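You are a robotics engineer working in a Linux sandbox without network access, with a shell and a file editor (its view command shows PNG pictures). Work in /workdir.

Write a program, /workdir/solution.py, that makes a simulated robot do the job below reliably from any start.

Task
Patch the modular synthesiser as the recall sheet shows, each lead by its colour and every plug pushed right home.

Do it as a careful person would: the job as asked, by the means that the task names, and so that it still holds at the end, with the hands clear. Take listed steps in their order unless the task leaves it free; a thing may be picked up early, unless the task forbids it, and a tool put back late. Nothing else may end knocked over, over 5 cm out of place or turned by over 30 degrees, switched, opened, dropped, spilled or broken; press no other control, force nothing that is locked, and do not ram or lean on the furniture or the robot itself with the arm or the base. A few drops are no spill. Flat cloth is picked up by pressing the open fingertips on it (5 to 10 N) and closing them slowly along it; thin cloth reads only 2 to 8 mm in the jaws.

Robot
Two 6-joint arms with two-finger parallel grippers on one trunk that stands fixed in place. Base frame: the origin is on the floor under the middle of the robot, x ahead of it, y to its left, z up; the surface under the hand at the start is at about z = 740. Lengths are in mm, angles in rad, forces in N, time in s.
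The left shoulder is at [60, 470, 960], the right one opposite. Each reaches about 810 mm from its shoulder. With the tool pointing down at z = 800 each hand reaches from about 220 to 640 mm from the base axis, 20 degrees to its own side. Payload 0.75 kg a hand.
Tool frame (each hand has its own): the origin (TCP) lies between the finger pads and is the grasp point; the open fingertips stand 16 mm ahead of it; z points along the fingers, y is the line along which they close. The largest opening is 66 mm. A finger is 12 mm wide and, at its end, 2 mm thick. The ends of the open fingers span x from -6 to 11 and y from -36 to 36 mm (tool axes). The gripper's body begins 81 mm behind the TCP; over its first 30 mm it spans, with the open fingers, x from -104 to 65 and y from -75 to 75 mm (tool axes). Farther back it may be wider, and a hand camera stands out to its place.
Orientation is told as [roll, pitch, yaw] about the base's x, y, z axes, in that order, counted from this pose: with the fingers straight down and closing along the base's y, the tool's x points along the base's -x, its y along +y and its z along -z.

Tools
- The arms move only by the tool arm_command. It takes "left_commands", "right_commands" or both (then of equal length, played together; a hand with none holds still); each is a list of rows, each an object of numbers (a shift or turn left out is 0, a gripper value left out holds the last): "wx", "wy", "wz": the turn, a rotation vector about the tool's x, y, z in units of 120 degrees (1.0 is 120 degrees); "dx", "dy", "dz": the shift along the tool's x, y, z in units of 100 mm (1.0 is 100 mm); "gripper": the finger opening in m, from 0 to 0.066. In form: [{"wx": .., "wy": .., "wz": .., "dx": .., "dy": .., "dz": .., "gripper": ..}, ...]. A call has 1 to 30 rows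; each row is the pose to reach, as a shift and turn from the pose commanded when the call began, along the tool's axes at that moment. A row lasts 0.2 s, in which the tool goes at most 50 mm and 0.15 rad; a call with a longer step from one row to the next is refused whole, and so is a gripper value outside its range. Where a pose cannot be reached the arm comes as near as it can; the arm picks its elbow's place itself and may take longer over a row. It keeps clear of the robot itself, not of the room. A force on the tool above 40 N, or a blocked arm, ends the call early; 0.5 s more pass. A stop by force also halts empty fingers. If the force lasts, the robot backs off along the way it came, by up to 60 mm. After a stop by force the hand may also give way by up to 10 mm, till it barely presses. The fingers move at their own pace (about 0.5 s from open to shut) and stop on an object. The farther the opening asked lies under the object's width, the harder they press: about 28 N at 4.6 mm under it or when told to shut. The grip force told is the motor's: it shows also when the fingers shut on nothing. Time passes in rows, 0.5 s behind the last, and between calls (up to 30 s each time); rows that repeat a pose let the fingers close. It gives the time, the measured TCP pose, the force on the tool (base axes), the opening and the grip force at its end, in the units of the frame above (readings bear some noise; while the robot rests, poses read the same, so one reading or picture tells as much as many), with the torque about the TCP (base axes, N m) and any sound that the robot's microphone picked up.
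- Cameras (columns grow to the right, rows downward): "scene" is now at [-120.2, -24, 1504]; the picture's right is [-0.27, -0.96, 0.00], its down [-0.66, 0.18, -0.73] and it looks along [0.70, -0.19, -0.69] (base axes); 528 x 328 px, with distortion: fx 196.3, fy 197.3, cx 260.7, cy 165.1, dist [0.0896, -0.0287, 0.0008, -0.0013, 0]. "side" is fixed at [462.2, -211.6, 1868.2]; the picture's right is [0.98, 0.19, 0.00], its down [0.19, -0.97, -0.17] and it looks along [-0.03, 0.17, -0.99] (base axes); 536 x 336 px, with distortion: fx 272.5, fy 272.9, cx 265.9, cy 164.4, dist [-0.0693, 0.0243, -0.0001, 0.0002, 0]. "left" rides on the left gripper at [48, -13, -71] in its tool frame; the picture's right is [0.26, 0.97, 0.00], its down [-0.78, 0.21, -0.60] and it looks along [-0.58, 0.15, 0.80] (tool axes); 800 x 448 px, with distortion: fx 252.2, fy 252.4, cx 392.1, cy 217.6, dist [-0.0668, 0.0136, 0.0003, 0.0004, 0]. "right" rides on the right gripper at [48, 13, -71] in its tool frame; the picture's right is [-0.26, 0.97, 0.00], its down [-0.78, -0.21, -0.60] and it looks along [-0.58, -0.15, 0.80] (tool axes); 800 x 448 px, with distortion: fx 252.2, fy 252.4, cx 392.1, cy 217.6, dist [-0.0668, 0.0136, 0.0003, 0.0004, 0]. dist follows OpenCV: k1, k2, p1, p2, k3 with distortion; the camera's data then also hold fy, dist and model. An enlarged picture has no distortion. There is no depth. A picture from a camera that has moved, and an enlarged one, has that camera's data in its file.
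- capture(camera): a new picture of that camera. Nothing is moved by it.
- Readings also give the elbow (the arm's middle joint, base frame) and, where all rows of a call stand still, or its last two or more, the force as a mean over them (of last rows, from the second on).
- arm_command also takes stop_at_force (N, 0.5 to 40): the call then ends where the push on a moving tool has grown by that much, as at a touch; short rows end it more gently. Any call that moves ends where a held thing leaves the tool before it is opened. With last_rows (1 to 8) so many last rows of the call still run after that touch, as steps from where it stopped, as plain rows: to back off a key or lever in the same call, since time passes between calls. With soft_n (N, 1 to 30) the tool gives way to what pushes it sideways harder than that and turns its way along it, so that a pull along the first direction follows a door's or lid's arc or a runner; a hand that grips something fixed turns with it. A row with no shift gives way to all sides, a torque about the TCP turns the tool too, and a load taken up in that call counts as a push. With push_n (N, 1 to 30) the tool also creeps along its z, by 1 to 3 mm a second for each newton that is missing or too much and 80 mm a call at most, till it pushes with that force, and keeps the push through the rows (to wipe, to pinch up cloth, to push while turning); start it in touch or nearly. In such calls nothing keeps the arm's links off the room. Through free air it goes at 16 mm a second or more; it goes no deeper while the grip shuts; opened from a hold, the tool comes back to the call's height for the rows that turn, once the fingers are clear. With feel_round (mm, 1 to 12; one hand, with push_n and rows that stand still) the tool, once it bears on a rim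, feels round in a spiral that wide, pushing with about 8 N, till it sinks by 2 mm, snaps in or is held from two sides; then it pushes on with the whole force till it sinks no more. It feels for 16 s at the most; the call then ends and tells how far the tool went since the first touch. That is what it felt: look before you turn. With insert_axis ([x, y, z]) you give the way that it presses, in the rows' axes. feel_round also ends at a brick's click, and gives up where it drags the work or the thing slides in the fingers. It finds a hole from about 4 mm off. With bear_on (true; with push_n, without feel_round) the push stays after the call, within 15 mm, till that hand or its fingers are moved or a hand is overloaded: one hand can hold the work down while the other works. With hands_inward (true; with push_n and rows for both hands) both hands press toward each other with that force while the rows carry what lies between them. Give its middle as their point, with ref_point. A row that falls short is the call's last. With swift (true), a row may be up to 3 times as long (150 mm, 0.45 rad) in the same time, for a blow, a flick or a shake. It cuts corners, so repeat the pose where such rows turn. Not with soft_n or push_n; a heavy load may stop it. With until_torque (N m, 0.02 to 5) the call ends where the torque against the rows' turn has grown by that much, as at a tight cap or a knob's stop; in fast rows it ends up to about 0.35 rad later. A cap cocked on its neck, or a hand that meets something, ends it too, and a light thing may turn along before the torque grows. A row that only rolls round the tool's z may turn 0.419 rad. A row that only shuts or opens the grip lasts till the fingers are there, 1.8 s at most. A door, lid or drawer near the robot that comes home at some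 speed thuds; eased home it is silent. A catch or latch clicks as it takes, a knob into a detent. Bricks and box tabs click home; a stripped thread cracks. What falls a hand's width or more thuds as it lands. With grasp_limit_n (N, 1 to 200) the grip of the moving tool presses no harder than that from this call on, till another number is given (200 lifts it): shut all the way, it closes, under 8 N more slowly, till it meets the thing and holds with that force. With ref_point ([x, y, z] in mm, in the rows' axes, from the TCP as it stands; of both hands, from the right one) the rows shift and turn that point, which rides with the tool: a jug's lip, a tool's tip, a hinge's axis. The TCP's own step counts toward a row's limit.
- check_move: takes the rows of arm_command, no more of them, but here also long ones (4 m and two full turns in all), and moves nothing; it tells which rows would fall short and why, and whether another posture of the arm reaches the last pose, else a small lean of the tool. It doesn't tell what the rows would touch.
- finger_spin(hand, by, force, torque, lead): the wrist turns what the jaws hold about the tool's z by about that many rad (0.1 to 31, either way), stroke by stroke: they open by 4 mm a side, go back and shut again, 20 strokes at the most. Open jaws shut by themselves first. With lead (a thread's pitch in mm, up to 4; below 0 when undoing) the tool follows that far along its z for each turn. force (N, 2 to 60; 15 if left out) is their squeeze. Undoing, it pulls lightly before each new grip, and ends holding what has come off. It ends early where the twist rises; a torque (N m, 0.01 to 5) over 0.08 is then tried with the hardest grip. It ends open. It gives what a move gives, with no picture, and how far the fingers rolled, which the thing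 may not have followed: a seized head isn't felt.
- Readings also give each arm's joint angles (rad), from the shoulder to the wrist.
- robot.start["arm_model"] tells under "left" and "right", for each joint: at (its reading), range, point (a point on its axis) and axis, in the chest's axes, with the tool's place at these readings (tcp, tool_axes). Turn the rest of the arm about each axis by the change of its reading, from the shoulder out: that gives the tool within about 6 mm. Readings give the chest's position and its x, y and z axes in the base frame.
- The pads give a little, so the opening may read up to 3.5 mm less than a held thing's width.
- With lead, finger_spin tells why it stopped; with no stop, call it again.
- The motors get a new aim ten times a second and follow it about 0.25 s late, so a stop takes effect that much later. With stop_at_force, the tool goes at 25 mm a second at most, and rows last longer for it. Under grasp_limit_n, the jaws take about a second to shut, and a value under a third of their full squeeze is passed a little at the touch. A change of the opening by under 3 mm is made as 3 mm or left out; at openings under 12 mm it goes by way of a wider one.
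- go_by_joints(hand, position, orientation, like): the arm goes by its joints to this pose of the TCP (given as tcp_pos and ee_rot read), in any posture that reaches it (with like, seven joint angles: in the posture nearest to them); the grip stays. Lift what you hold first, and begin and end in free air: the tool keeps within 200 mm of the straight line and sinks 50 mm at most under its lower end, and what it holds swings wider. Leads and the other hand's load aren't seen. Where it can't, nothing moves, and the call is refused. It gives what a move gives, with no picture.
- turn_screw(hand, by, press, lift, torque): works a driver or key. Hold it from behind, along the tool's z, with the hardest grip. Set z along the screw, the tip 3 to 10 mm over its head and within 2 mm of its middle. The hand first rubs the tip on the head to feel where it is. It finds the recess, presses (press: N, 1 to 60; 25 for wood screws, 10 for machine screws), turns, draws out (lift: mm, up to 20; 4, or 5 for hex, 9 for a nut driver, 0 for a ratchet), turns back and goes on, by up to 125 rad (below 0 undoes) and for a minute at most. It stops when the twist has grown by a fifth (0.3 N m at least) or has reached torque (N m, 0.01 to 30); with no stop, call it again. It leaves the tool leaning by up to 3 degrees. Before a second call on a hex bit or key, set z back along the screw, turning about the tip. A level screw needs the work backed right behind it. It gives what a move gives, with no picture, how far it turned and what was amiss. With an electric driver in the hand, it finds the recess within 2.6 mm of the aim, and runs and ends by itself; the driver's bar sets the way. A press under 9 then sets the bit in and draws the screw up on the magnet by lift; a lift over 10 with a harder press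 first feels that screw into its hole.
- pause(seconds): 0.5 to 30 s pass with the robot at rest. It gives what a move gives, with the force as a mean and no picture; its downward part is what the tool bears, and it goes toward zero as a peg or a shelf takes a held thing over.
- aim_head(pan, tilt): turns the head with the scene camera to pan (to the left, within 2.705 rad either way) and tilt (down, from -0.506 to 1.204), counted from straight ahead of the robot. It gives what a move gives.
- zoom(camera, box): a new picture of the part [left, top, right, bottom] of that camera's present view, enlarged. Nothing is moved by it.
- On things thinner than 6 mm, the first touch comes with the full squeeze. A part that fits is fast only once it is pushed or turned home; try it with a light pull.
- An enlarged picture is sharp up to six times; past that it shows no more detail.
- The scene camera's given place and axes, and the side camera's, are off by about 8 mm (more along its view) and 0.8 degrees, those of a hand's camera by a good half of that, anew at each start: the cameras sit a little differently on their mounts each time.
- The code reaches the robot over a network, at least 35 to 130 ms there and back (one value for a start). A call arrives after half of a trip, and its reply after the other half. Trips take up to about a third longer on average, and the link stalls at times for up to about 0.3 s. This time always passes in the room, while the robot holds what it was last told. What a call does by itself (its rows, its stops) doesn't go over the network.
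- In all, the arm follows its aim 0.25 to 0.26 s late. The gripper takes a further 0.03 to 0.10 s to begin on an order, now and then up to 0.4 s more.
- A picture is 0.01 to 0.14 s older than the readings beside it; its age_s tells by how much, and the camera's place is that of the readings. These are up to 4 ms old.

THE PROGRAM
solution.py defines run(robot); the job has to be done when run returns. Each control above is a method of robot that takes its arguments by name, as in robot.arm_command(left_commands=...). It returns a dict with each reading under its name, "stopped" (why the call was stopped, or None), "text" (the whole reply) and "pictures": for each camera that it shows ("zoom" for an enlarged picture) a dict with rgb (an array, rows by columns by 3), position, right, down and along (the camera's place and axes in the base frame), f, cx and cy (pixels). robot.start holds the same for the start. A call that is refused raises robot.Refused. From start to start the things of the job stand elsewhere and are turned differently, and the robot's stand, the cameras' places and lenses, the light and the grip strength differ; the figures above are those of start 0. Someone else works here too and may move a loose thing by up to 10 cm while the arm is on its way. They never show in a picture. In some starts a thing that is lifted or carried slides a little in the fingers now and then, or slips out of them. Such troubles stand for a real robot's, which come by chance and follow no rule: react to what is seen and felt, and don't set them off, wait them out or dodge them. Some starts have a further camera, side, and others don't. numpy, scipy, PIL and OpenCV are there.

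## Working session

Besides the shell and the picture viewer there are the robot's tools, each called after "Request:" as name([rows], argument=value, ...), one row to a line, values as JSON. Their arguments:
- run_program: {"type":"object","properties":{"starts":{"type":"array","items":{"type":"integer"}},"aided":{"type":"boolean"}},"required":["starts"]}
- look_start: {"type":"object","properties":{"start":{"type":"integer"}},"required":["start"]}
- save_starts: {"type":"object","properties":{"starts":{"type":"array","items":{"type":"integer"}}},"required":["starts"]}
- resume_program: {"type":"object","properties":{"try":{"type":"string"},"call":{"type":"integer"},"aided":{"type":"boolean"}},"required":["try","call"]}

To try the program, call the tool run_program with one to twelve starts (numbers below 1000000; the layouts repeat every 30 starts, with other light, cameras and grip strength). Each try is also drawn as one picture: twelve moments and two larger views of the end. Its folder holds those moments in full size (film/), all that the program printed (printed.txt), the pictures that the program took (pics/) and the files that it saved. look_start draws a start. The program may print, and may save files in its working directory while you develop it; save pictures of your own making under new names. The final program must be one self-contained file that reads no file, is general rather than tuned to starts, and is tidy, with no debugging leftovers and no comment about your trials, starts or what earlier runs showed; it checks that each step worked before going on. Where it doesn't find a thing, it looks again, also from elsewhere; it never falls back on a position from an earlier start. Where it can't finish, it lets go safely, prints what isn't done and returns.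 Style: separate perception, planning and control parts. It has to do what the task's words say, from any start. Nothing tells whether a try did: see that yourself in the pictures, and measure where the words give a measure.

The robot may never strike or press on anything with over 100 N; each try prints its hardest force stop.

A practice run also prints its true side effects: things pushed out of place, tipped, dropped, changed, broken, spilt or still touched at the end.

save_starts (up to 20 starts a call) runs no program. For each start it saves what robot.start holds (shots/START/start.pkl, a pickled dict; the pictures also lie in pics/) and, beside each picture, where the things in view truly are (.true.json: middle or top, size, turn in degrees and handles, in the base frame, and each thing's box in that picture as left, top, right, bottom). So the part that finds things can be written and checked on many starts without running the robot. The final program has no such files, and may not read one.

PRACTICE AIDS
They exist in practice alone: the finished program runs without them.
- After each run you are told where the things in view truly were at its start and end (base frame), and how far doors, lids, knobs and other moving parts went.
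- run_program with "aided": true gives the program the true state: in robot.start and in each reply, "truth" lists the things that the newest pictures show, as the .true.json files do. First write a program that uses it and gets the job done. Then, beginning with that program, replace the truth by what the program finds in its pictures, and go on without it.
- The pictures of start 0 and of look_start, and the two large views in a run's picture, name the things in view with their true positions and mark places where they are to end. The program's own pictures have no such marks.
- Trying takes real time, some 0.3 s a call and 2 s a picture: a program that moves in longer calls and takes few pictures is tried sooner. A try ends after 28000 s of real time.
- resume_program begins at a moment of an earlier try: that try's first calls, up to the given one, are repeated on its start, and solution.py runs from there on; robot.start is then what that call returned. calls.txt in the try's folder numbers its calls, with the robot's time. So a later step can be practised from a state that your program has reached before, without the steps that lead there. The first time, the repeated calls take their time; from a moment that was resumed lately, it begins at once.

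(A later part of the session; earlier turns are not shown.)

```bash
cd /workdir && cat src/l_plan.py src/m_rig.py
```

```text
# --------------------------------------------------------------------------------------------------
# Planning: where to look from
# --------------------------------------------------------------------------------------------------

SIGHT = unit([-0.17, 0.0, 1.0])  # the middle of what the fingers leave free of a hand camera's view, in tool axes


def bearing(model, point):
    """The azimuth of a point from the arm's shoulder."""
    return math.atan2(point[1] - model.shoulder[1], point[0] - model.shoulder[0])


def in_sight(model, tool, points):
    """Which points the hand's camera shows, clear of the fingers."""
    rays = apply(inverse(tool), points) - model.mount[:3, 3]
    pixels = HAND_VIEW.project(points, tool @ model.mount)
    return (rays[..., 0] > -0.46 * rays[..., 2]) & np.all((pixels > 12) & (pixels < HAND_VIEW.size - 12), axis=-1)


def outlooks(model, target, azimuths, tilts, rolls, reaches):
    """Postures that look at the target, by the tool's azimuth, tilt and roll (degrees) and the camera's distance."""
    for azimuth, tilt, roll, reach in itertools.product(azimuths, tilts, rolls, reaches):
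        axes = tool_axes(*deg([azimuth, tilt, roll]))
        joints = model.posture(pose(axes, target - axes @ (SIGHT * reach + model.mount[:3, 3])), 0.15)
        if joints is not None:
            yield joints


def diverse(postures, count, start):
    """Some of the postures that differ much from each other, in an order that is short to travel."""
    postures = np.array(postures)
    weights, chosen, tour = np.array([3.0, 2.0, 2.0, 1.0, 1.5, 0.7]), [], [start]
    for _ in range(min(count, len(postures))):
        known = np.array(chosen or [postures.mean(axis=0)])
        chosen.append(postures[np.argmax(cdist(postures * weights, known * weights).min(axis=1))])
    while chosen:
        tour.append(chosen.pop(int(np.argmin(np.abs(np.array(chosen) - tour[-1]).max(axis=1)))))
    return tour[1:]


# --------------------------------------------------------------------------------------------------
# Planning: grips, and the way into a jack
# --------------------------------------------------------------------------------------------------

def gripped(along, slant, depth=5.0):
    """A plug in the tool frame: held so far from its tip, and pointing so many degrees off the fingers."""
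    axis = -np.array([math.sin(deg(slant)), 0.0, math.cos(deg(slant))])
    return Plug(depth * UP - along * axis, axis)


PIN_SPOT, BARREL_SPOT = 14.0, 49.0
PUSH_GRIP = gripped(BARREL_SPOT, 51.0)  # slanted, so that the hand stays above the panel while the plug is upright
OVER_JACK = 95.0


def tools_round(held, plug, step=10):
    """The tool poses, all round a plug's axis, that bring a plug in the tool frame onto it."""
    outer, inner = basis(plug.axis), basis(held.axis).T
    for spin in range(0, 360, step):
        axes = outer @ turn_z(deg(spin)) @ inner
        yield pose(axes, plug.tip - axes @ held.tip)


def realigned(tool, held, plug):
    """The pose nearest to this one that brings a plug in the tool frame onto another."""
    axes = turn_onto(tool[:3, :3] @ held.axis, plug.axis) @ tool[:3, :3]
    return pose(axes, plug.tip - axes @ held.tip)


def backed(tool, length):
    return shifted(tool, -length * tool[:3, 2])


def withdrawn(home):
    """Where a hand waits clear of the plug that it has seated."""
    return shifted(backed(home, 45.0), 100.0 * UP)


def strain(model, joints):
    """How awkward a posture is: about 0 with room to all sides, 1 or more near a limit."""
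    return (3.0 * max(0.45 - model.margin(joints), 0.0)) ** 2 + 0.06 * (joints[3] ** 2 + (joints[3] + joints[5]) ** 2)


def entries(model, room, jack, held=PUSH_GRIP):
    """The tool poses from which this arm can seat a plug in a jack, each with its strain and its body."""
    for tool in tools_round(held, room.plug_in(jack), 4):
        postures = [model.posture(stop) for stop in (tool, shifted(tool, (PIN_LENGTH + OVER_JACK) * UP),
                                                     shifted(tool, 50.0 * UP), withdrawn(tool), backed(tool, 50.0))]
        if all(joints is not None for joints in postures) and np.abs(np.diff(postures, axis=0)).max() < 1.0:
            balls = arm_balls(model, postures[0], 24.0)
            if room.clearance(balls[FINGER_END:], ("plugs",)) > 2.0:
                yield tool, max(strain(model, joints) for joints in postures), balls


def crowding(gap):
    return (np.maximum(14.0 - gap, 0.0) / 7.0) ** 2


def brushing(gap):
    return (np.clip(20.0 - gap, 0.0, 40.0) / 25.0) ** 2


def slack(first, second):
    """How much cable is to spare between two plugs, once it has room to bend."""
    return CABLE_LENGTH - 60.0 - distance(first.at(PLUG_LENGTH + 30.0), second.at(PLUG_LENGTH + 30.0))


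def carries(model, held, plug, step=15):
    """The postures that bring a plug in the tool frame onto another, each with its tool pose."""
    for tool in tools_round(held, plug, step):
        if (joints := model.posture(tool, 0.12)) is not None:
            yield joints, tool


def cheapest(options, further_cost, limit=400):
    """The best of some (cost, ...) tuples, given a further cost that takes longer to work out."""
    best, least = None, np.inf
    for option in sorted(options, key=lambda option: option[0])[:limit]:
        if option[0] >= least:
            break
        if (cost := option[0] + further_cost(*option[1:])) < least:
            best, least = option[1:], cost
    note(f"chose at {least:.2f}")
    return best


def squeeze(gap, least, wanted):
    """The cost of a gap: nothing if it is as wide as wanted, and too much under the least."""
    return np.inf if gap < least else 2.0 * (max(wanted - gap, 0.0) / (wanted - least)) ** 2


def grip_slant(held):
    return np.degrees(math.atan2(-held.axis[0], -held.axis[2]))


def by_pin(held):
    return grip_spot(held) < PIN_LENGTH


def grip_is(held, grip):
    """Whether a plug sits in the fingers about as meant."""
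    spot = grip_spot(held)
    return abs(grip_slant(held) - grip_slant(grip)) < 9.0 and abs(spot - grip_spot(grip)) < 7.0 and -6.0 < held.at(spot)[2] < 13.0


def fit_to_push(held):
    return grip_is(held, PUSH_GRIP)


def clutter(marks, colour, plug, spot):
    """How much of any cable or other plug lies where the fingers would close on this spot of a plug, from 0 to 1."""
    count = 0
    for lead, points in marks.items():
        along, across = (points - plug.at(spot)) @ plug.axis, np.abs((points - plug.tip) @ unit(np.cross(UP, plug.axis)))
        count += np.sum((np.abs(along) < 13.0) & (across < 17.0) & (across > (10.5 if lead == colour else 5.0)))
    return ramp(count, 2.0, 14.0)


def next_probe(misses, view_line):
    """Where a hole is likeliest, from its seen place, after the pin has met the rim at some offsets."""
    steps = np.arange(-6.0, 6.1, 0.25)
    grid = np.stack(np.meshgrid(steps, steps, indexing="ij"), axis=-1)
    belief = np.exp(-0.5 * ((grid @ view_line / 1.8) ** 2 + (grid @ [-view_line[1], view_line[0]] / 0.9) ** 2))
    for miss in misses:
        belief *= 0.03 + ramp(distance(grid, miss), 0.8, 2.2)
    return np.r_[grid.reshape(-1, 2)[np.argmax(ndimage.gaussian_filter(belief, 3.0))], 0.0]


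# --------------------------------------------------------------------------------------------------
# Planning: the order of the leads, and which arm seats which plug
# --------------------------------------------------------------------------------------------------

class Planner:
    """Weighs every order by how awkward the arms' postures are, and how near they pass what is already seated."""

    PASSING = (0.0, 0.25, 0.6)  # by the number of plugs seated by the arm that picks the lead up

    def __init__(self, models, room, patch, failures):
        self.patch, self.ways, self.failures = patch, {}, failures
        jacks = list(itertools.chain(*patch.values()))
        plugs = {jack: room.seated_balls([jack]) for jack in jacks}
        cables = {colour: cable_balls(*map(room.plug_in, pair)) for colour, pair in patch.items()}
        for model, jack in itertools.product(models, jacks):
            if ways := list(entries(model, room, jack)):
                costs = {name: cost(np.array([apart(body, balls) for _, _, body in ways]))
                         for things, cost in ((plugs, crowding), (cables, brushing)) for name, balls in things.items()}
                self.ways[model.side, jack] = np.array([way[1] for way in ways]), costs

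    def entry_cost(self, side, jack, seated):
        if (side, jack) not in self.ways:
            return 1000.0
        strains, costs = self.ways[side, jack]
        cables = sum(costs[colour] for colour, pair in self.patch.items() if seated.issuperset(pair))
        plugs = np.max([0 * strains] + [costs[other] for other in seated], axis=0)
        return (strains + plugs + cables).min() + 0.5 * len(self.failures[side, jack])

    def lead_plan(self, colour, seated, picker, pushers=()):
        """The cost and the steps (side, jack) that finish one lead; some of its plugs' pushers may be settled."""
        plans = []
        for jacks in itertools.permutations(set(self.patch[colour]) - seated):
            for sides in itertools.product(SIDES, repeat=len(jacks)):
                if not collections.Counter(pushers) - collections.Counter(sides):
                    cost = sum(self.entry_cost(side, jack, seated | set(jacks[:number]))
                               for number, (side, jack) in enumerate(zip(sides, jacks)))
                    plans.append((cost + self.PASSING[sides.count(picker)], list(zip(sides, jacks))))
        return min(plans)

    def next_lead(self, seated, pickers, delays):
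        """The lead to go on with; pickers tells the open leads' sides, delays the cost of taking one of them now."""
        def cost_from(colour, seated, rest):
            return self.lead_plan(colour, seated, pickers[colour])[0] + least(seated.union(self.patch[colour]), rest - {colour})

        @functools.lru_cache(maxsize=None)
        def least(seated, rest):
            return min((cost_from(colour, seated, rest) for colour in rest), default=0.0)

        return min(pickers, key=lambda colour: cost_from(colour, frozenset(seated), frozenset(pickers)) + delays[colour])


# --------------------------------------------------------------------------------------------------
# Control: the hands
# --------------------------------------------------------------------------------------------------

ROW_TIME, ROW_SHIFT, ROW_TURN, ROW_JOINT, MOST_ROWS = 0.2, 44.0, 0.135, 0.2, 30
FRICTION_BAND = np.array([4.5, 12.5, 7.0, 4.0, 3.0, 4.0]) / 1000  # how far a joint trails its aim, either way


class Setback(Exception):
    """A step did not work; the job goes on from what is seen next."""


@contextlib.contextmanager
def attempt():
    """Runs a step that may fail without ending the job."""
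    try:
        yield
    except Setback as setback:
        print("setback:", setback)


class Hand:
    """The latest readings of one arm, and the joint angles that its motors aim at."""

    def __init__(self, side, start):
        self.side = side
        self.model = ArmModel(side, start)
        self.take(start)
        self.aim = self.joints - self.sag(self.joints)
        self.trail = np.zeros(6)
        self.held = None
        self.tint = np.ones(3, np.float32)

    def take(self, reply):
        self.joints = np.delete(np.array(reply[f"{self.side}_joint angles"], float), 2)
        self.read = pose(Rotation.from_euler("xyz", reply[f"{self.side}_ee_rot"]).as_matrix() @ FINGERS_DOWN,
                         reply[f"{self.side}_tcp_pos"])
        self.gap = reply[f"{self.side}_finger_gap"]
        self.force = np.array(reply.get(f"{self.side}_mean force") or reply[f"{self.side}_contact_force"], float)

    @property
    def pose(self):
        return self.read @ inverse(self.model.read_pose(self.joints)) @ self.model.true_pose(self.joints)

    def plug(self, joints=None):
        """Where the held plug is, now or in another posture."""
        return self.held.moved(self.pose if joints is None else self.model.true_pose(joints))

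    def sag(self, joints):
        """How far the arm's weight takes its joints from their aim."""
        elbow, wrist, tool = self.model.chain(joints)
        out = [(point - self.model.shoulder) @ heading(self.model.sign * joints[0]) for point in (elbow, wrist, tool[:3, 3])]
        return np.array([0.0, 2e-5 * (out[1] + out[2]), 1.3e-5 * (out[1] + out[2] - 2 * out[0]), 0.0, 0.003, 0.0])

    def offset(self):
        """How far the joints rest from their aim, friction aside."""
        return self.joints - self.aim - self.trail

    def aims_along(self, path, offset=None):
        """The aims that draw the joints along a path against their weight and friction."""
        aims, trail, last = [], self.trail, self.joints
        for joints in path:
            trail = np.clip(trail - 20.0 * np.sign(joints - last) * np.maximum(np.abs(joints - last) - 0.0006, 0.0),
                            -FRICTION_BAND, FRICTION_BAND)
            aims.append(joints - trail - (self.sag(joints) if offset is None else offset))
            last = joints
        return aims

    def aim_at(self, aim):
        self.trail = np.clip(self.trail - (aim - self.aim), -FRICTION_BAND, FRICTION_BAND)
        self.aim = aim

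    def row(self, aim, gap=None):
        step = inverse(self.model.read_pose(self.aim)) @ self.model.read_pose(aim)
        values = np.r_[turn_vector(step[:3, :3]) / deg(120), step[:3, 3] / 100]
        row = dict(zip(("wx", "wy", "wz", "dx", "dy", "dz"), map(float, values)))
        return row if gap is None else dict(row, gripper=gap / 1000)

    def line_to(self, target):
        """The postures along a straight line from here to a true pose."""
        path = self.model.line(self.joints, self.model.true_pose(self.joints) @ inverse(self.pose) @ target)
        if path is None:
            raise Setback(f"the {self.side} hand can't reach {target[:3, 3].round()}")
        return path

    def balls(self, joints=None, gap=None):
        return arm_balls(self.model, self.joints if joints is None else joints, self.gap if gap is None else gap,
                         NO_BALLS if self.held is None else plug_balls(self.held))


class Rig:
    """Motions of the two hands, and their cameras."""

    def __init__(self, robot):
        self.robot = robot
        self.hands = {side: Hand(side, robot.start) for side in SIDES}
        self.reply, self.sounds = robot.start, collections.Counter()

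    def call(self, name, **arguments):
        try:
            reply = getattr(self.robot, name)(**arguments)
        except self.robot.Refused as refusal:
            raise Setback(f"{name} was refused: {refusal}") from refusal
        self.sounds.update(sound for sound in ("snap", "pop") if sound in reply["text"].partition("heard:")[2])
        if "left_tcp_pos" in reply:
            self.reply = reply
            for hand in self.hands.values():
                hand.take(reply)
        return reply

    def pause(self, seconds):
        self.call("pause", seconds=seconds)

    def look(self, hand, points=None, margin=8.0):
        """A picture from the hand's camera, enlarged round some points if they are given."""
        if points is None:
            reply = self.call("capture", camera=hand.side)
        else:
            reply = self.call("zoom", camera=hand.side, box=zoom_box(hand.pose @ hand.model.mount, points, margin))
        view = View(next(iter(reply["pictures"].values())))
        view.rgb /= hand.tint
        view.joints = hand.joints
        view.camera = hand.model.true_camera(view.told, view.joints)
        hand.read = view.told @ inverse(hand.model.told_mount)
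        return view

    def play(self, aims, gap=None, **options):
        """Runs each hand's list of aims as the rows of one call; tells whether they ran to their end."""
        rows = {f"{hand.side}_commands": [hand.row(aim, gap) for aim in path] for hand, path in aims.items()}
        reply = self.call("arm_command", **rows, **options)
        cut_short = reply["stopped"] or "out of reach" in reply["text"]
        for hand, path in aims.items():
            for aim in path:
                hand.aim_at(aim)
            if cut_short or "push_n" in options:
                hand.aim, hand.trail = hand.joints - hand.sag(hand.joints), np.zeros(6)
        return not cut_short

    def grip(self, hand, gap, rows=2, **options):
        self.play({hand: [hand.aim] * rows}, gap, **options)

    def bear(self, hand, direction, force, rows=10):
        """Pushes along a direction with a force, and gives way to the sides."""
        axis = hand.pose[:3, :3].T @ direction
        return self.play({hand: [hand.aim] * rows}, push_n=force, insert_axis=list(map(float, axis)), soft_n=2)

    def follow(self, paths, speed=200.0, gap=None, easing=3):
        """Moves the hands together along lists of postures; tells whether they got to the end."""
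        for hand in paths:
            if np.any(np.abs(hand.joints - hand.sag(hand.joints) - hand.aim) > 3 * FRICTION_BAND):
                hand.aim = hand.joints - hand.sag(hand.joints) - hand.trail
        aims = {hand: np.array([hand.aim] + hand.aims_along(path)) for hand, path in paths.items()}
        return all(self.play(call, gap) for call in timetable(aims, speed, easing))

    def ease(self, hand, target, speed=60.0, offset=None):
        """A short straight move, reckoned from how far the joints rest from their aim in free air."""
        aims = np.array([hand.aim] + hand.aims_along(hand.line_to(target), hand.offset() if offset is None else offset))
        return all(self.play(call) for call in timetable({hand: aims}, speed, 2))


def timetable(aims, speed, easing):
    """Cuts equally long paths of aims into calls of rows; each call speeds up and slows down over so many rows."""
    def rows_needed(hand, path):
        poses = [hand.model.read_pose(joints) for joints in path]
        shifts, turns = np.array([gap_between(a, b) for a, b in zip(poses, poses[1:])]).T
        return np.max([shifts / min(speed * ROW_TIME, ROW_SHIFT), turns / ROW_TURN,
                       np.abs(np.diff(path, axis=0)).max(axis=1) / ROW_JOINT], axis=0)

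    marks = np.r_[0.0, np.cumsum(np.max([rows_needed(*item) for item in aims.items()], axis=0) + 1e-6)]
    calls = math.ceil(marks[-1] / (MOST_ROWS - easing))
    for first, last in itertools.pairwise(np.linspace(0.0, marks[-1], calls + 1)):
        places = np.linspace(first, last, math.ceil(last - first) + 1)[1:]
        places = np.r_[np.full(easing - 1, first), places, np.full(easing, last)]
        yield {hand: list(np.array([np.convolve(np.interp(places, marks, joint), np.ones(easing) / easing, "valid")
                                    for joint in path.T]).T) for hand, path in aims.items()}
```

```bash
cd /workdir && cat src/n_job.py src/p_job.py
```

```text
# --------------------------------------------------------------------------------------------------
# The job: moving about and taking stock
# --------------------------------------------------------------------------------------------------

@dataclass
class Stock:
    """The leads on one side of the desk: their plugs, their outlines in each picture, and how they cover each other."""
    plugs: dict = field(default_factory=dict)
    marks: list = field(default_factory=list)
    covers: collections.Counter = field(default_factory=collections.Counter)

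    def clutter(self, colour, plug, spot):
        return max(clutter(marks, colour, plug, spot) for marks in self.marks)

    def hindrance(self, colour):
        """The cost of taking a lead now: for others that lie across it, or where it would be gripped."""
        return (sum(3.0 * ramp(self.covers[colour, other] - self.covers[other, colour], 3.0, 10.0) for other in self.plugs)
                + 1.5 * min(self.clutter(colour, plug, PIN_SPOT) for plug in self.plugs[colour]))


class Workplace:
    """The rig in its room: free moves that keep clear of everything, and the first look round."""

    def __init__(self, robot):
        self.rig, self.room, self.rng = Rig(robot), Room(), np.random.default_rng(1)
        self.hands = list(self.rig.hands.values())
        self.lead = None  # the colour of the lead that is being worked on

    def other(self, hand):
        return self.hands[1 - self.hands.index(hand)]

    def holders(self):
        return [hand for hand in self.hands if hand.held is not None]

    def seated_end(self):
        return next(map(self.room.plug_in, self.room.jacks_of(self.lead)), None)

    def cable_gap(self, postures):
        """How far the cable in hand stays from the arms, and from being taut, with some hands in these postures."""
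        ends = [hand.plug(postures.get(hand)) for hand in self.holders()] + [self.seated_end()]
        if not self.holders():
            return np.inf
        cable = cable_balls(*ends[:2]) if ends[1] else dangling_balls(ends[0])
        gap = min(apart(cable, arm_balls(hand.model, postures.get(hand, hand.joints), hand.gap)[FINGERS * (hand.held is not None):])
                  for hand in self.hands)
        return min(max(gap, -5.0) + CABLE_GIVE, slack(*ends[:2]) if ends[1] else np.inf)

    def clearance(self, postures):
        """The least gap with some hands in these postures, and the rest where they are."""
        bodies = {hand: hand.balls(postures.get(hand)) for hand in self.hands}
        return min(apart(*bodies.values()), *(self.room.clearance(bodies[hand]) for hand in postures))

    def travel(self, goals, speed=220.0, gap=None, easing=3):
        """Takes the hands through free air to these postures."""
        def split(joints):
            return dict(zip(goals, joints.reshape(-1, 6)))

        path = find_route(np.concatenate([hand.joints for hand in goals]), np.concatenate(list(goals.values())),
                          lambda joints: min(self.clearance(split(joints)), self.cable_gap(split(joints))),
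                          lambda joints: all(hand.model.margin(part) > 0.08 for hand, part in split(joints).items()), self.rng)
        if path is None:
            raise Setback("no clear way was found")
        if not self.rig.follow(dict(zip(goals, np.split(path, len(goals), axis=1))), speed, gap, easing):
            raise Setback(f"a free move was cut short ({self.rig.reply['stopped']})")

    def rest_posture(self, hand):
        place = np.array([330.0, -hand.model.sign * 430.0, 1060.0])
        return hand.model.posture(pose(tool_axes(bearing(hand.model, place), 0.2, 0.0), place))

    def rest(self, *hands):
        goals = {hand: self.rest_posture(hand) for hand in hands}
        if any(np.abs(joints - hand.joints).max() > 0.05 for hand, joints in goals.items()):
            self.travel(goals)

    def go_look(self, hand, points, azimuths=range(-90, 91, 30), tilts=(0, 15), rolls=range(-90, 91, 15),
                reaches=(330, 380)):
        """Goes where the hand's camera shows most of the points."""
        def merit(joints):
            shown = in_sight(hand.model, hand.model.true_pose(joints), points).mean()
            return 10 * shown + min(self.clearance({hand: joints}), 50.0) / 10 - 0.3 * distance(joints, hand.joints)

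        postures = [joints for joints in outlooks(hand.model, points.mean(axis=0), azimuths, tilts, rolls, reaches)
                    if self.clearance({hand: joints}) > 20.0]
        if not postures:
            raise Setback(f"the {hand.side} hand can't look at {points.mean(axis=0).round()}")
        self.travel({hand: max(postures, key=merit)})

    def find_panel(self):
        """The panel's rough frame, from the first picture that shows enough of its jacks."""
        for x, y in ((400, -20), (330, -120), (470, 80), (470, -120), (330, 80), (560, -20), (400, 220), (400, -260)):
            hand = self.rig.hands["left" if y > 0 else "right"]
            with attempt():
                self.rest(self.other(hand))
                self.go_look(hand, JACKS + [x, y, PANEL_Z])
                view = self.rig.look(hand)
                if (sighting := sight_panel(view)) and len(sighting.jacks) >= 11:
                    frame = view.camera @ inverse(sighting.camera_on_panel)
                    return pose(turn_z(math.atan2(frame[1, 0], frame[0, 0])), [*frame[:2, 3], PANEL_Z])
        raise Setback("the synthesiser was not found")

    def calibrate_arms(self):
        """Looks at the panel from differing postures, to learn how both arms truly stand and where the panel is."""
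        self.room.set_panel(self.find_panel())
        jacks, sightings = apply(self.room.panel, JACKS), {side: [] for side in SIDES}
        for hand in self.hands[::-1]:
            self.rest(self.other(hand))
            azimuths = hand.model.sign * np.arange(5, 96, 15)
            postures = [joints for joints in outlooks(hand.model, jacks.mean(axis=0), azimuths, (0, 15, 30, 45),
                                                      range(-135, 136, 15), (200, 250, 310))
                        if in_sight(hand.model, hand.model.true_pose(joints), jacks).sum() >= 14
                        and self.clearance({hand: joints}) > 50.0]
            for joints in diverse(postures, 6, hand.joints) + postures[::len(postures) // 6 + 1]:
                with attempt():
                    self.travel({hand: joints})
                    self.rig.pause(0.5)
                    sightings[hand.side] += filter(None, [sight_panel(self.rig.look(hand))])
                if len(sightings[hand.side]) == 6:
                    break
        arms = {hand.side: hand.model for hand in self.hands}
        for _ in range(2):
            if min(map(len, sightings.values())) < 4:
                raise Setback("the panel was seen too seldom to calibrate the arms")
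            panel, misfits = calibrate(arms, sightings)
            fitting = iter(misfits < 3.0)
            sightings = {side: [sighting for sighting in sightings[side] if next(fitting)] for side in arms}
        note("panel", panel[:3, 3], np.degrees(np.arctan2(panel[1, 0], panel[0, 0])), misfits.max())
        self.room.set_panel(panel)
        for hand in self.hands:
            hand.tint = grey_tint(sightings[hand.side])

    def read_patch(self):
        """Each lead's two jacks, from the recall sheet."""
        corners = np.array([(x, y, 0.0) for x in (-70.0, 70.0) for y in (-230.0, 230.0)])
        for hand, across in itertools.product(self.hands, (0.0, 110.0, -110.0)):
            with attempt():
                self.rest(self.other(hand))
                self.go_look(hand, apply(expected_sheet(self.room.panel), corners + [0.0, across, 0.0]),
                             hand.model.sign * np.array([0, 10, 20]), (45, 55, 65), range(-30, 31, 15), (380, 440))
                for points in (apply(expected_sheet(self.room.panel), corners * 1.25 + [0.0, across, 0.0]), None):
                    if reading := read_sheet(self.rig.look(hand, points), self.room.panel):
                        self.room.set_sheet(reading[0])
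                        return reading[1]
        raise Setback("the recall sheet could not be read")

    def survey(self, side, colours):
        """What lies on one side of the desk, of the leads of these colours."""
        hand, stock = self.rig.hands[side], Stock()
        middle, half = (480.0, -hand.model.sign * 300.0), (290.0, 380.0)
        for x in (400.0, 590.0):
            points = np.array([(x + dx, -hand.model.sign * y, TABLE_Z) for dx in (-110, 0, 110) for y in (80, 330, 580)])
            self.go_look(hand, points, reaches=(380, 430))
            view = self.rig.look(hand, points)
            view.blank(self.room.sheet, *SHEET_HALF_SIZE)
            for colour in colours:
                for plug in lying_plugs(view, colour, middle, half):
                    if (self.room.clearance(plug_balls(plug), ("desk", "stand", "plugs")) > -8.0
                            and all(distance(plug.at(45.0), other.at(45.0)) > 12.0 for other in stock.plugs.get(colour, ()))):
                        stock.plugs.setdefault(colour, []).append(plug)
            view.blank(self.room.panel, 110.0, 180.0)
            marks, covers = lead_marks(view, stock.plugs, middle, half)
            stock.marks.append(marks)
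            stock.covers |= covers
        return stock

    def check_panel(self, hand):
        """Looks whether the synthesiser has been shifted; if so, notes its new place and breaks off the step."""
        if (panel := moved_panel(self.rig.look(hand), self.room.panel, self.room.seated)) is not None:
            self.room.set_panel(panel)
            raise Setback("the synthesiser has been shifted")


# --------------------------------------------------------------------------------------------------
# The job: lead by lead
# --------------------------------------------------------------------------------------------------

PIN_GRIPS = [gripped(PIN_SPOT, slant, 7.0) for slant in (-70, -90, -110)]
MOST_SETBACKS = 12  # with one lead


class Patcher(Handler):
    def __init__(self, robot):
        super().__init__(robot)
        self.patch, self.planner, self.picker = {}, None, None
        self.stock, self.setbacks = {}, collections.Counter()

    def prepare(self):
        self.calibrate_arms()
        self.patch = self.read_patch()
        self.planner = Planner([hand.model for hand in self.hands], self.room, self.patch, self.failed_entries)
        self.rest(*self.hands)

    def open_leads(self):
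        return [colour for colour in self.patch if len(self.room.jacks_of(colour)) < 2 and self.setbacks[colour] < MOST_SETBACKS]

    def take_stock(self, side):
        self.rest(self.other(self.rig.hands[side]))
        self.stock[side] = self.survey(side, self.open_leads())
        note("lying", side, {colour: [plug.at(45.0)[:2].round() for plug in plugs] for colour, plugs in self.stock[side].plugs.items()},
             {colour: round(self.stock[side].hindrance(colour), 1) for colour in self.stock[side].plugs})

    def choose_lead(self):
        for side in SIDES:
            if side not in self.stock:
                self.take_stock(side)
        pickers = {colour: side for side in SIDES for colour in self.stock[side].plugs if colour in self.open_leads()}
        if not pickers:
            raise Setback("no further lead was found")
        delays = {colour: 0.4 * self.setbacks[colour] + self.stock[side].hindrance(colour) for colour, side in pickers.items()}
        self.lead = self.planner.next_lead(self.room.seated, pickers, delays)
        self.picker = self.rig.hands[pickers[self.lead]]

    def plan(self, settled):
        """The cost and the steps (hand, jack) that finish the lead, with these hands among its pushers."""
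        cost, steps = self.planner.lead_plan(self.lead, set(self.room.seated), self.picker.side, [hand.side for hand in settled])
        return cost, [(self.rig.hands[side], jack) for side, jack in steps]

    def pick_lead(self):
        """Picks the lead up by a pin if the other hand is to push that plug, else by a barrel."""
        stock = self.stock.pop(self.picker.side)
        costs = {PIN_SPOT: self.plan([self.other(self.picker)])[0], BARREL_SPOT: self.plan([self.picker])[0] + 0.3}
        self.rest(self.other(self.picker))
        self.pick(self.picker, [(cost - min(costs.values()) + 3.0 * stock.clutter(self.lead, plug, spot), plug, spot)
                                for plug in stock.plugs[self.lead] for spot, cost in costs.items()])
        self.lift(self.picker)

    def advance(self):
        """The next step with the lead, from how it is held and seated now."""
        holders, seated = self.holders(), self.room.jacks_of(self.lead)
        steps = self.plan([self.other(hand) if by_pin(hand.held) else hand for hand in holders])[1]
        pushers = {hand for hand, _ in steps}
        ready = [(hand, jack) for hand, jack in steps if hand in holders and fit_to_push(hand.held)]
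        note("plan", self.lead, [(hand.side, jack) for hand, jack in steps])
        if not holders and not seated:
            self.pick_lead()
        elif not holders:
            others = set(self.room.seated) - set(seated)
            self.unplug(min(self.hands, key=lambda hand: self.planner.entry_cost(hand.side, seated[0], others)), seated[0])
        elif ready and (seated or len(holders) == 2):
            self.insert(*ready[0])
        elif len(holders) == 2:
            self.let_go(min(holders, key=lambda hand: by_pin(hand.held)))
        else:
            holder, taker = holders[0], self.other(holders[0])
            if not seated and taker in pushers and (fit_to_push if holder in pushers else by_pin)(holder.held):
                self.rest(taker)
                self.hang(holder)
                self.check_grip(holder)
                self.take(taker, hanging_plug(holder.plug()), PUSH_GRIP, 45.0)
            else:
                self.hand_over(holder, [PUSH_GRIP] if by_pin(holder.held) else PIN_GRIPS)

    def release(self, hand):
        """Frees a hand; a lead that nothing else holds is laid down first."""
        if hand.gap > 2.0 and self.holders() == [hand] and not self.seated_end():
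            self.lay_down(hand)
        else:
            self.let_go(hand)

    def recover(self):
        """After a setback: sees what the hands still hold, and takes the empty ones out of the way."""
        for hand in self.holders():
            try:
                self.check_grip(hand)
            except Setback as setback:
                print("setback:", setback)
                with attempt():
                    self.release(hand)
        for hand in self.hands:
            if hand.held is None and distance(hand.joints, self.rest_posture(hand)) > 0.1:
                with attempt():
                    self.let_go(hand, max(hand.gap, 24.0))
                with attempt():
                    self.rest(hand)

    def patch_lead(self):
        """Works on the chosen lead till it is patched, or back on the desk."""
        while self.lead in self.open_leads():
            try:
                self.advance()
            except Setback as setback:
                print("setback:", setback)
                snapshot(self, "setback")
                self.setbacks[self.lead] += 1
                self.recover()
                if not self.holders() and not self.seated_end():
                    self.stock.clear()
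                    break
        self.rest(*self.hands)
        snapshot(self, self.lead)

    def work(self):
        self.prepare()
        while self.open_leads() and not self.holders():
            self.choose_lead()
            self.patch_lead()


def run(robot):
    Patcher(robot).work()
```

```bash
cd /workdir && cat src/o_hands.py
```

```text
# --------------------------------------------------------------------------------------------------
# The job: handling plugs
# --------------------------------------------------------------------------------------------------

WHOLE_PLUG = np.array([0.0, PLUG_LENGTH])
STAND_OFF, OPENING = 100.0, 36.0
PIN_GAP, BARREL_GAP = 4.9, 12.5  # what the fingers read on a plug
SWING_PERIOD, SWING_DECAY = 1.25, 15.0  # of a hanging lead, in s
CALM = round(SWING_PERIOD / ROW_TIME)  # moves that ease over so many rows leave a hanging lead at rest


class Handler(Workplace):
    """The steps that get a plug from the desk into a jack."""

    def __init__(self, robot):
        super().__init__(robot)
        self.failed_entries = collections.defaultdict(list)

    def choose(self, options, further_cost, what):
        choice = cheapest(options, further_cost)
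        if choice is None:
            raise Setback(f"no posture was found to {what}")
        return choice

    def glide(self, hand, target, speed=120.0, gap=None):
        if not self.rig.follow({hand: hand.line_to(target)}, speed, gap):
            raise Setback(f"the {hand.side} hand was stopped ({self.rig.reply['stopped']})")

    def settle(self, hand, target, within=1.2):
        """Brings the hand to a pose close by, as exactly as its joints allow."""
        for _ in range(3):
            if not self.rig.ease(hand, target):
                raise Setback(f"the {hand.side} hand was stopped ({self.rig.reply['stopped']})")
            if distance(hand.pose[:3, 3], target[:3, 3]) < within:
                break

    def see(self, hand, guess, doubt):
        plug, share = find_plug(self.rig.look(hand, guess.at(WHOLE_PLUG), 10.0 + 1.2 * doubt), self.lead, guess, doubt)
        if share < GOOD_FIT:
            raise Setback(f"the {self.lead} plug is not where the {hand.side} hand looked for it")
        return plug

    def see_still(self, hand, guess, doubt):
        """A hanging plug, once it has stopped swinging."""
        for _ in range(5):
            views = []
            for _ in range(3):
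                time.sleep(SWING_PERIOD / 4)
                views.append(self.rig.look(hand, guess.at(WHOLE_PLUG), 10.0 + 1.2 * doubt))
            plugs = [plug for plug, share in (find_plug(view, self.lead, guess, doubt) for view in views) if share > GOOD_FIT]
            if len(plugs) < 2:
                break
            places = np.array([plug.at(45.0) for plug in plugs])
            axis, swing = unit(sum(plug.axis for plug in plugs)), distance(places, places.mean(axis=0)).max()
            guess, doubt = Plug(places.mean(axis=0) - 45.0 * axis, axis), 12.0 + swing
            note(f"swing {swing:.1f}")
            if swing < 3.0:
                return guess
            self.rig.pause(float(np.clip(SWING_DECAY * math.log(swing / 2.2), 3.0, 30.0)))
        raise Setback(f"the {self.lead} plug was not seen to hang still")

    def way_in(self, hand, tool, opening, skip=()):
        """The least gap as the open hand comes along its fingers to a pose; minus infinity if it can't."""
        postures = [hand.model.posture(backed(tool, length), 0.1) for length in (STAND_OFF, STAND_OFF / 2, 0.0)]
        if any(joints is None for joints in postures) or np.abs(np.diff(postures, axis=0)).max() > 0.9:
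            return -np.inf
        bodies = [hand.balls(joints, opening) for joints in postures]
        above_desk = min((balls[FINGER_END + 8:, 2] - balls[FINGER_END + 8:, 3]).min() for balls in bodies) - TABLE_Z
        return min(above_desk, *(self.room.clearance(balls, ("desk", *skip)) for balls in bodies))

    def close_in(self, hand, plug, grip):
        """From its stand-off the open hand comes round a plug, and is corrected by sight on the way."""
        self.glide(hand, backed(realigned(hand.pose, grip, plug), 35.0))
        plug = self.see(hand, plug, 4.0)
        self.settle(hand, realigned(hand.pose, grip, plug), 2.5)
        plug = self.see(hand, plug, 3.0)
        target = realigned(hand.pose, grip, plug)
        if distance(target[:3, 3], hand.pose[:3, 3]) > 1.5:
            self.settle(hand, target)
        return plug

    def shut_on(self, hand, plug, grip, with_pin=True):
        """Shuts the fingers, and checks by their gap and by sight that they hold the plug as meant."""
        held, opening = plug.moved(inverse(hand.pose)), hand.gap
        self.rig.grip(hand, 0.0)
        hand.held = Plug(held.tip * [1, 0, 1], unit(held.axis * [1, 0, 1]))
        try:
            self.check_grip(hand, 1.5, with_pin)
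            if not grip_is(hand.held, grip) or abs(hand.gap - (PIN_GAP if by_pin(grip) else BARREL_GAP)) > 0.15 * hand.gap:
                raise Setback(f"the {hand.side} hand got a poor grip on the {self.lead} plug")
        except Setback:
            self.let_go(hand, opening)
            raise

    def check_grip(self, hand, doubt=0.3, with_pin=True):
        """Refines where the plug sits in the fingers, or finds it anew if it has slid."""
        if hand.gap < 2.0:
            hand.held = None
            raise Setback(f"the {hand.side} hand does not hold the {self.lead} plug")
        view, best = self.rig.look(hand, hand.plug().at(WHOLE_PLUG), 16.0), (None, 0.0)
        LOG[-1].update(colour=self.lead, guess=(hand.plug().tip, hand.plug().axis))
        for shift, reaches in ((doubt, (3.0 * doubt, 1.5)), (4.0, (4.0, 3.0, 1.5)), (10.0, (10.0, 6.0, 3.0, 1.5))):
            plug, share = fit_plug(view, self.lead, hand.plug(), in_fingers(hand.pose, hand.held, shift, 0.025 * shift), reaches, with_pin)
            best = (plug, share) if share > best[1] + 0.07 else best
            note(f"grip#{view.n} {hand.side} {shift} {share:.2f}") if shift == doubt or best[0] is plug else None
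            if best[1] > 0.9:
                break
        if best[1] < 0.8 * GOOD_FIT:
            raise Setback(f"the {self.lead} plug does not show in the {hand.side} hand")
        hand.held = best[0].moved(inverse(hand.pose))
        LOG[-1].update(plug=(best[0].tip, best[0].axis), share=best[1])
        note(f"holds at {grip_spot(hand.held):.1f} slant {grip_slant(hand.held):.1f}", hand.held.at(grip_spot(hand.held))[1:], hand.gap)

    def pick(self, hand, spots):
        """Takes a plug from the desk; spots lists the choices as cost, plug and distance from its tip."""
        options = [(cost + strain(hand.model, joints) + (tool[2, 1] / 0.12) ** 2 + ((slant + 90) / 25) ** 2, tool, grip, plug)
                   for cost, plug, spot in spots for slant in (-90, -75, -60, -105) for grip in [gripped(spot, slant, 9.0)]
                   for joints, tool in carries(hand.model, grip, plug, 5) if tool[2, 2] < 0 and abs(tool[2, 1]) < 0.3]
        tool, grip, plug = self.choose(options, lambda tool, *_: squeeze(self.way_in(hand, tool, 28.0), 3.0, 20.0),
                                       f"pick up the {self.lead} lead")
        self.travel({hand: hand.model.posture(backed(tool, STAND_OFF))}, gap=22.0 if by_pin(grip) else 28.0)
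        plug = self.see(hand, plug, 10.0)
        self.glide(hand, backed(realigned(hand.pose, grip, plug), 35.0))
        plug = self.see(hand, plug, 4.0)
        self.settle(hand, shifted(realigned(hand.pose, grip, plug), 9.0 * UP), 2.0)
        plug = self.see(hand, plug, 3.0)
        target = realigned(hand.pose, grip, plug)
        self.settle(hand, shifted(target, 0.5 * UP), 1.6)
        note("down", hand.pose[:3, 3] - target[:3, 3], hand.force)
        self.shut_on(hand, plug, grip)
        self.glide(hand, shifted(hand.pose, 110.0 * UP))
        self.check_grip(hand)

    def carry(self, hand, joints, speed=160.0):
        """Travels so gently that a dangling lead does not swing."""
        self.travel({hand: joints}, speed, easing=CALM)

    def hold_up(self, hand, places, speed=160.0):
        """Carries a held plug to the best of some places, with its cable leaving it downward if the arm allows."""
        axes = [-UP] + [unit(heading(deg(azimuth)) - UP * slope) for azimuth in range(0, 360, 30) for slope in (2.5, 1.0, 0.3, -0.2)]
        options = [(cost + strain(hand.model, joints) + 1.0 * (1 + axis[2]) + 0.15 * distance(joints, hand.joints), joints)
                   for place, cost in places for axis in axes
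                   for joints, _ in carries(hand.model, hand.held, Plug(place - PLUG_LENGTH * axis, axis), 20)]
        joints, = self.choose(options, lambda joints: squeeze(self.clearance({hand: joints}), 20.0, 50.0)
                              + squeeze(self.cable_gap({hand: joints}), 18.0, 40.0), "hold the lead up")
        self.carry(hand, joints, speed)

    def lift(self, hand):
        """Raises a lead over the place where it lay, slowly while its other plug leaves the ground."""
        x, y, _ = hand.plug().at(PLUG_LENGTH)
        for z, speed in ((1060.0, 160.0), (1190.0, 35.0), (1300.0, 160.0)):
            self.hold_up(hand, [(np.array([min(x - 30.0, 480.0), np.clip(y, -520.0, 520.0), z]), 0.0)], speed)

    def hang(self, hand):
        """Lets the lead's other plug hang where the other hand can take it."""
        places = [(np.array([x, -hand.model.sign * y, z]), (1410.0 - z) / 60)
                  for x, y in self.rng.uniform([265.0, 30.0], [315.0, 80.0], (3, 2)) for z in (1340.0, 1380.0, 1410.0)]
        self.hold_up(hand, places)

    def take(self, hand, plug, grip, doubt):
        """Takes a plug that hangs or lies anywhere within reach."""
        def choose_tool(plug):
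            holder = self.other(hand).balls()
            options = [(strain(hand.model, joints) + 0.1 * distance(joints, hand.joints), tool)
                       for joints, tool in carries(hand.model, grip, plug, 10)]
            return self.choose(options, lambda tool: squeeze(self.way_in(hand, tool, OPENING), 5.0, 40.0) + squeeze(
                apart(hand.balls(hand.model.posture(tool)), holder), 5.0, 40.0), f"take the {self.lead} plug")[0]

        self.travel({hand: hand.model.posture(backed(choose_tool(plug), STAND_OFF))}, gap=OPENING)
        plug = self.see_still(hand, plug, doubt)
        note("hangs", plug.at(45.0), plug.axis)
        tool = backed(choose_tool(plug), STAND_OFF - 20.0)
        if gap_between(tool, hand.pose)[1] > 0.3 or distance(tool[:3, 3], hand.pose[:3, 3]) > 45.0:
            self.travel({hand: hand.model.posture(tool)})
            plug = self.see(hand, plug, 8.0)
        self.shut_on(hand, self.close_in(hand, plug, grip), grip)

    def hand_over(self, giver, grips):
        """Passes a plug to the other hand; the lead's other plug hangs free, or is seated."""
        taker, seated, options = self.other(giver), self.seated_end(), []
        self.rest(taker)
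        for _ in range(260):
            axis = unit(self.rng.normal(size=3) + [-0.8, 0.0, 0.0])
            if seated is None:
                place = self.rng.uniform([300.0, -110.0, 1270.0], [460.0, 110.0, 1420.0])
                cost = (1420.0 - place[2]) / 100 + 2.0 * max(axis[2] + 0.2, 0.0)
            else:
                place = seated.tip + self.rng.uniform([-150.0, -200.0, 210.0], [90.0, 200.0, 330.0])
                cost = squeeze(slack(Plug(place - 45.0 * axis, axis), seated), 15.0, 60.0)
            plug, grip = Plug(place - 45.0 * axis, axis), grips[self.rng.integers(len(grips))]
            if cost < np.inf:
                gives = [(strain(giver.model, joints) + 0.15 * distance(joints, giver.joints), joints, tool)
                         for joints, tool in carries(giver.model, giver.held, plug, 20)]
                takes = [(strain(taker.model, joints), joints, tool) for joints, tool in carries(taker.model, grip, plug, 20)]
                options += [(cost + give[0] + take[0] + max(give[2][:3, 2] @ take[2][:3, 2], 0.0), give[1], take[2], grip)
                            for give in gives for take in takes if abs(give[2][:3, 1] @ take[2][:3, 1]) < 0.9
                            or give[2][:3, 2] @ take[2][:3, 2] < 0]

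        def crush(give, tool, grip):
            way, body = self.way_in(taker, tool, OPENING), giver.balls(give)
            away = giver.model.posture(backed(giver.model.true_pose(give), 60.0), 0.1)
            if way < 10.0 or away is None or np.abs(away - give).max() > 0.6:
                return np.inf
            bare = arm_balls(giver.model, give, giver.gap)
            bodies = [arm_balls(taker.model, taker.model.posture(backed(tool, length)), OPENING) for length in (0, 50, STAND_OFF)]
            cable = (cable_balls(giver.plug(give), seated) if seated else dangling_balls(giver.plug(give)))[2:]
            return (squeeze(min(way, self.room.clearance(body), self.room.clearance(giver.balls(away))), 10.0, 60.0)
                    + squeeze(min(apart(bare, balls) for balls in bodies), 3.0, 10.0)
                    + squeeze(min(apart(bare[FINGERS:], balls[FINGERS:]) for balls in bodies), 15.0, 50.0)
                    + squeeze(min(apart(cable, balls) for balls in (bare, *bodies)), -100.0, 15.0) * 20)

        give, tool, grip = self.choose(options, crush, f"pass the {self.lead} plug on")
        note("handover", giver.plug(give).at(45.0), giver.plug(give).axis)
        self.carry(giver, give)
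        self.check_grip(giver)
        self.travel({taker: taker.model.posture(backed(tool, STAND_OFF))}, gap=OPENING)
        self.shut_on(taker, self.close_in(taker, self.see(taker, giver.plug(), 5.0), grip), grip)
        self.let_go(giver)
        self.check_grip(taker)
        self.rest(giver)

    def let_go(self, hand, opening=OPENING, length=60.0):
        """Opens the fingers, and draws them back as far as there is room."""
        self.rig.grip(hand, opening, rows=1)
        hand.held = None
        least = min(self.clearance({hand: hand.joints}) - 3.0, 3.0)
        for goal in (backed(hand.pose, share * length) for share in (1.0, 0.7, 0.4)):
            if (path := hand.model.line(hand.joints, goal)) and self.clearance({hand: path[-1]}) > least:
                if not self.rig.follow({hand: path}, 120.0):
                    self.glide(hand, goal)
                break

    def lay_down(self, hand):
        """Lays a lead that dangles from the hand on the desk beside the synthesiser, and lets it go."""
        y = np.clip(self.room.panel[1, 3] - hand.model.sign * 330.0, -520.0, 420.0)
        for x, z in ((480.0, 1200.0), (430.0, 1000.0), (360.0, 860.0), (340.0, 790.0)):
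            places = [pose(tool_axes(0.0, tilt, 0.0), [x, y, z]) for tilt in (0.0, 0.4, 0.8, 1.2)]
            self.carry(hand, next(joints for joints in map(hand.model.posture, places) if joints is not None))
        self.let_go(hand, 50.0)

    def wait_posture(self, hand, inserter, postures):
        """Where a hand can keep its plug while the other goes through some postures with the lead's other plug."""
        plugs, bodies = [inserter.plug(joints) for joints in postures], [inserter.balls(joints) for joints in postures]
        options, now = [], hand.plug()
        for _ in range(200):
            axis = unit(now.axis + 0.5 * self.rng.normal(size=3))
            place = plugs[-1].tip + self.rng.uniform([-120.0, -220.0, 150.0], [100.0, 220.0, 400.0])
            plug = Plug(place - 45.0 * axis, axis)
            cost = squeeze(min(slack(plug, other) for other in plugs), 15.0, 60.0)
            if cost < np.inf:
                options += [(cost + strain(hand.model, joints) + 0.3 * distance(joints, hand.joints), joints)
                            for joints, _ in carries(hand.model, hand.held, plug, 20)]

        def crush(joints):
            body = hand.balls(joints)
            cable = min(apart(cable_balls(hand.plug(joints), plug)[2:-4], np.vstack([body, other]))
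                        for plug, other in zip(plugs, bodies))
            return (squeeze(min(self.room.clearance(body), *(apart(body, other) for other in bodies)), 20.0, 70.0)
                    + 20 * squeeze(cable, -100.0, 15.0))

        return self.choose(options, crush, "hold the lead's other end")[0]

    def choose_entry(self, hand, jack, held):
        """The tool pose in which the hand holds a plug seated in this jack."""
        others = self.room.seated_balls(set(self.room.seated) - {jack})
        options = [(cost + crowding(apart(balls, others)) + brushing(apart(balls, self.room.cables))
                    + sum(angle_between(tool[:3, 2], failed) < 0.3 for failed in self.failed_entries[hand.side, jack]), tool)
                   for tool, cost, balls in entries(hand.model, self.room, jack, held)]
        return self.choose(options, lambda tool: 0.0, f"reach {JACK_NAMES[jack]}")[0]

    def see_jack(self, hand, jack):
        for _ in range(2):
            mouth, share = fit_jack(self.rig.look(hand, self.room.jack(jack)[None], 30.0), self.room.panel, jack)
            note(f"jack {share:.2f}", mouth - self.room.jack(jack))
            if share > 0.3 and distance(mouth, self.room.jack(jack)) < 8.0:
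                return mouth
            self.glide(hand, shifted(hand.pose, 12.0 * UP))
        raise Setback(f"{JACK_NAMES[jack]} does not show where it should")

    def insert(self, hand, jack):
        """Pushes the held plug home in a jack; the lead's other plug is seated, or in the other hand."""
        home = self.choose_entry(hand, jack, hand.held)
        postures = [hand.model.posture(tool) for tool in (shifted(home, (PIN_LENGTH + OVER_JACK) * UP), withdrawn(home), home)]
        note("azimuth", round(np.degrees(np.arctan2(home[1, 2], home[0, 2]))), hand.model.posture(home))
        other, goals = self.other(hand), {hand: postures[0]}
        if other.held is None:
            self.rest(other)
        else:
            goals[other] = self.wait_posture(other, hand, postures)
        self.travel(goals, 160.0)
        for holder in goals:
            self.check_grip(holder)
        self.check_panel(hand)
        if not fit_to_push(hand.held):
            raise Setback(f"the {self.lead} plug has slid in the fingers")
        try:
            self.glide(hand, realigned(home, hand.held, Plug(self.room.jack(jack) + 16.0 * UP, UP)))
            mouth = self.see_jack(hand, jack)
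            self.check_grip(hand, with_pin=False)
            self.find_hole(hand, mouth)
            self.press(hand, mouth)
        except Setback:
            self.failed_entries[hand.side, jack].append(home[:3, 2])
            self.draw_out(hand)
            raise
        self.room.set_seated(jack, self.lead)
        self.withdraw(hand)

    def withdraw(self, hand):
        """Lets go of a seated plug, and leaves the panel straight upward."""
        goal = withdrawn(hand.pose)
        self.let_go(hand, 24.0, 45.0)
        self.glide(hand, goal)

    def grasp_seated(self, hand, jack):
        """Takes hold of the plug that stands in a jack."""
        home = self.choose_entry(hand, jack, PUSH_GRIP)
        self.rest(self.other(hand))
        self.travel({hand: hand.model.posture(withdrawn(home))}, gap=24.0)
        self.check_panel(hand)
        try:
            self.glide(hand, backed(home, 45.0))
            plug = self.see_standing(hand, self.lead, self.room.jack(jack))
            if plug is None:
                raise Setback(f"the {self.lead} plug does not show in {JACK_NAMES[jack]}")
            self.settle(hand, realigned(home, PUSH_GRIP, Plug(plug.at(BARREL_SPOT) - BARREL_SPOT * UP, UP)))
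            self.shut_on(hand, plug, PUSH_GRIP, False)
        except Setback:
            self.failed_entries[hand.side, jack].append(home[:3, 2])
            self.withdraw(hand)
            raise

    def see_standing(self, hand, colour, mouth):
        return standing_plug(self.rig.look(hand, mouth + np.outer([0.0, 70.0], UP), 12.0), colour, mouth)

    def unplug(self, hand, jack):
        """Pulls a lead's one seated plug, and raises it till the other one hangs free."""
        self.grasp_seated(hand, jack)
        self.draw_out(hand)
        self.room.set_seated(jack, None)
        self.check_grip(hand)
        self.lift(hand)

    def find_hole(self, hand, mouth):
        """Probes lightly till the pin slips into the jack."""
        view_line, misses = unit((mouth - apply(hand.pose, hand.model.mount[:3, 3]))[:2]), []
        for _ in range(8):
            hover = realigned(hand.pose, hand.held, Plug(mouth + next_probe(misses, view_line) + 2.5 * UP, UP))
            self.settle(hand, hover, 1.3)
            offset = hand.offset()
            for _ in range(3):
                self.rig.ease(hand, shifted(hover, (hand.pose[2, 3] - hover[2, 3] - 4.5) * UP), 40.0, offset)
                tip = hand.plug().tip - mouth
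                note("probe", tip, hand.force)
                if tip[2] < -3.5:
                    return
            misses.append(tip[:2])
            self.rig.ease(hand, shifted(hand.pose, 5.0 * UP), 40.0, offset)
        raise Setback(f"the {self.lead} plug does not find the hole")

    def press(self, hand, mouth):
        """Pushes the held plug down, harder and harder, till it is heard or seen to be home."""
        snaps = self.rig.sounds["snap"]
        for force in (8, 14, 19, 24, 29):
            went_on = self.rig.bear(hand, -UP, force)
            proud = hand.plug().at(PIN_LENGTH)[2] - mouth[2]
            note(f"push {force} {proud:.1f}", hand.force, self.rig.sounds["snap"] > snaps)
            if self.rig.sounds["snap"] > snaps:
                return
            if not went_on or proud > 20.0 and force > 10:
                break
        plug = self.see_standing(hand, self.lead, mouth)
        if plug is None or plug.at(PIN_LENGTH)[2] - mouth[2] > 2.0:
            raise Setback(f"the {self.lead} plug did not go home")

    def draw_out(self, hand):
        """Pulls the held plug straight up out of its jack, and raises it."""
        for force in (8, 16, 24, 30, 30, 30):
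            if hand.gap < 2.0 or hand.plug().tip[2] > PANEL_Z - 10.0:
                self.glide(hand, shifted(hand.pose, (PANEL_Z + OVER_JACK - hand.plug().tip[2]) * UP), 60.0)
                return
            self.rig.bear(hand, UP, force, 6)
            note(f"pull {force}", hand.plug().tip[2] - PANEL_Z, hand.force)
        self.withdraw(hand)
        raise Setback(f"the {self.lead} plug can't be pulled out")
```

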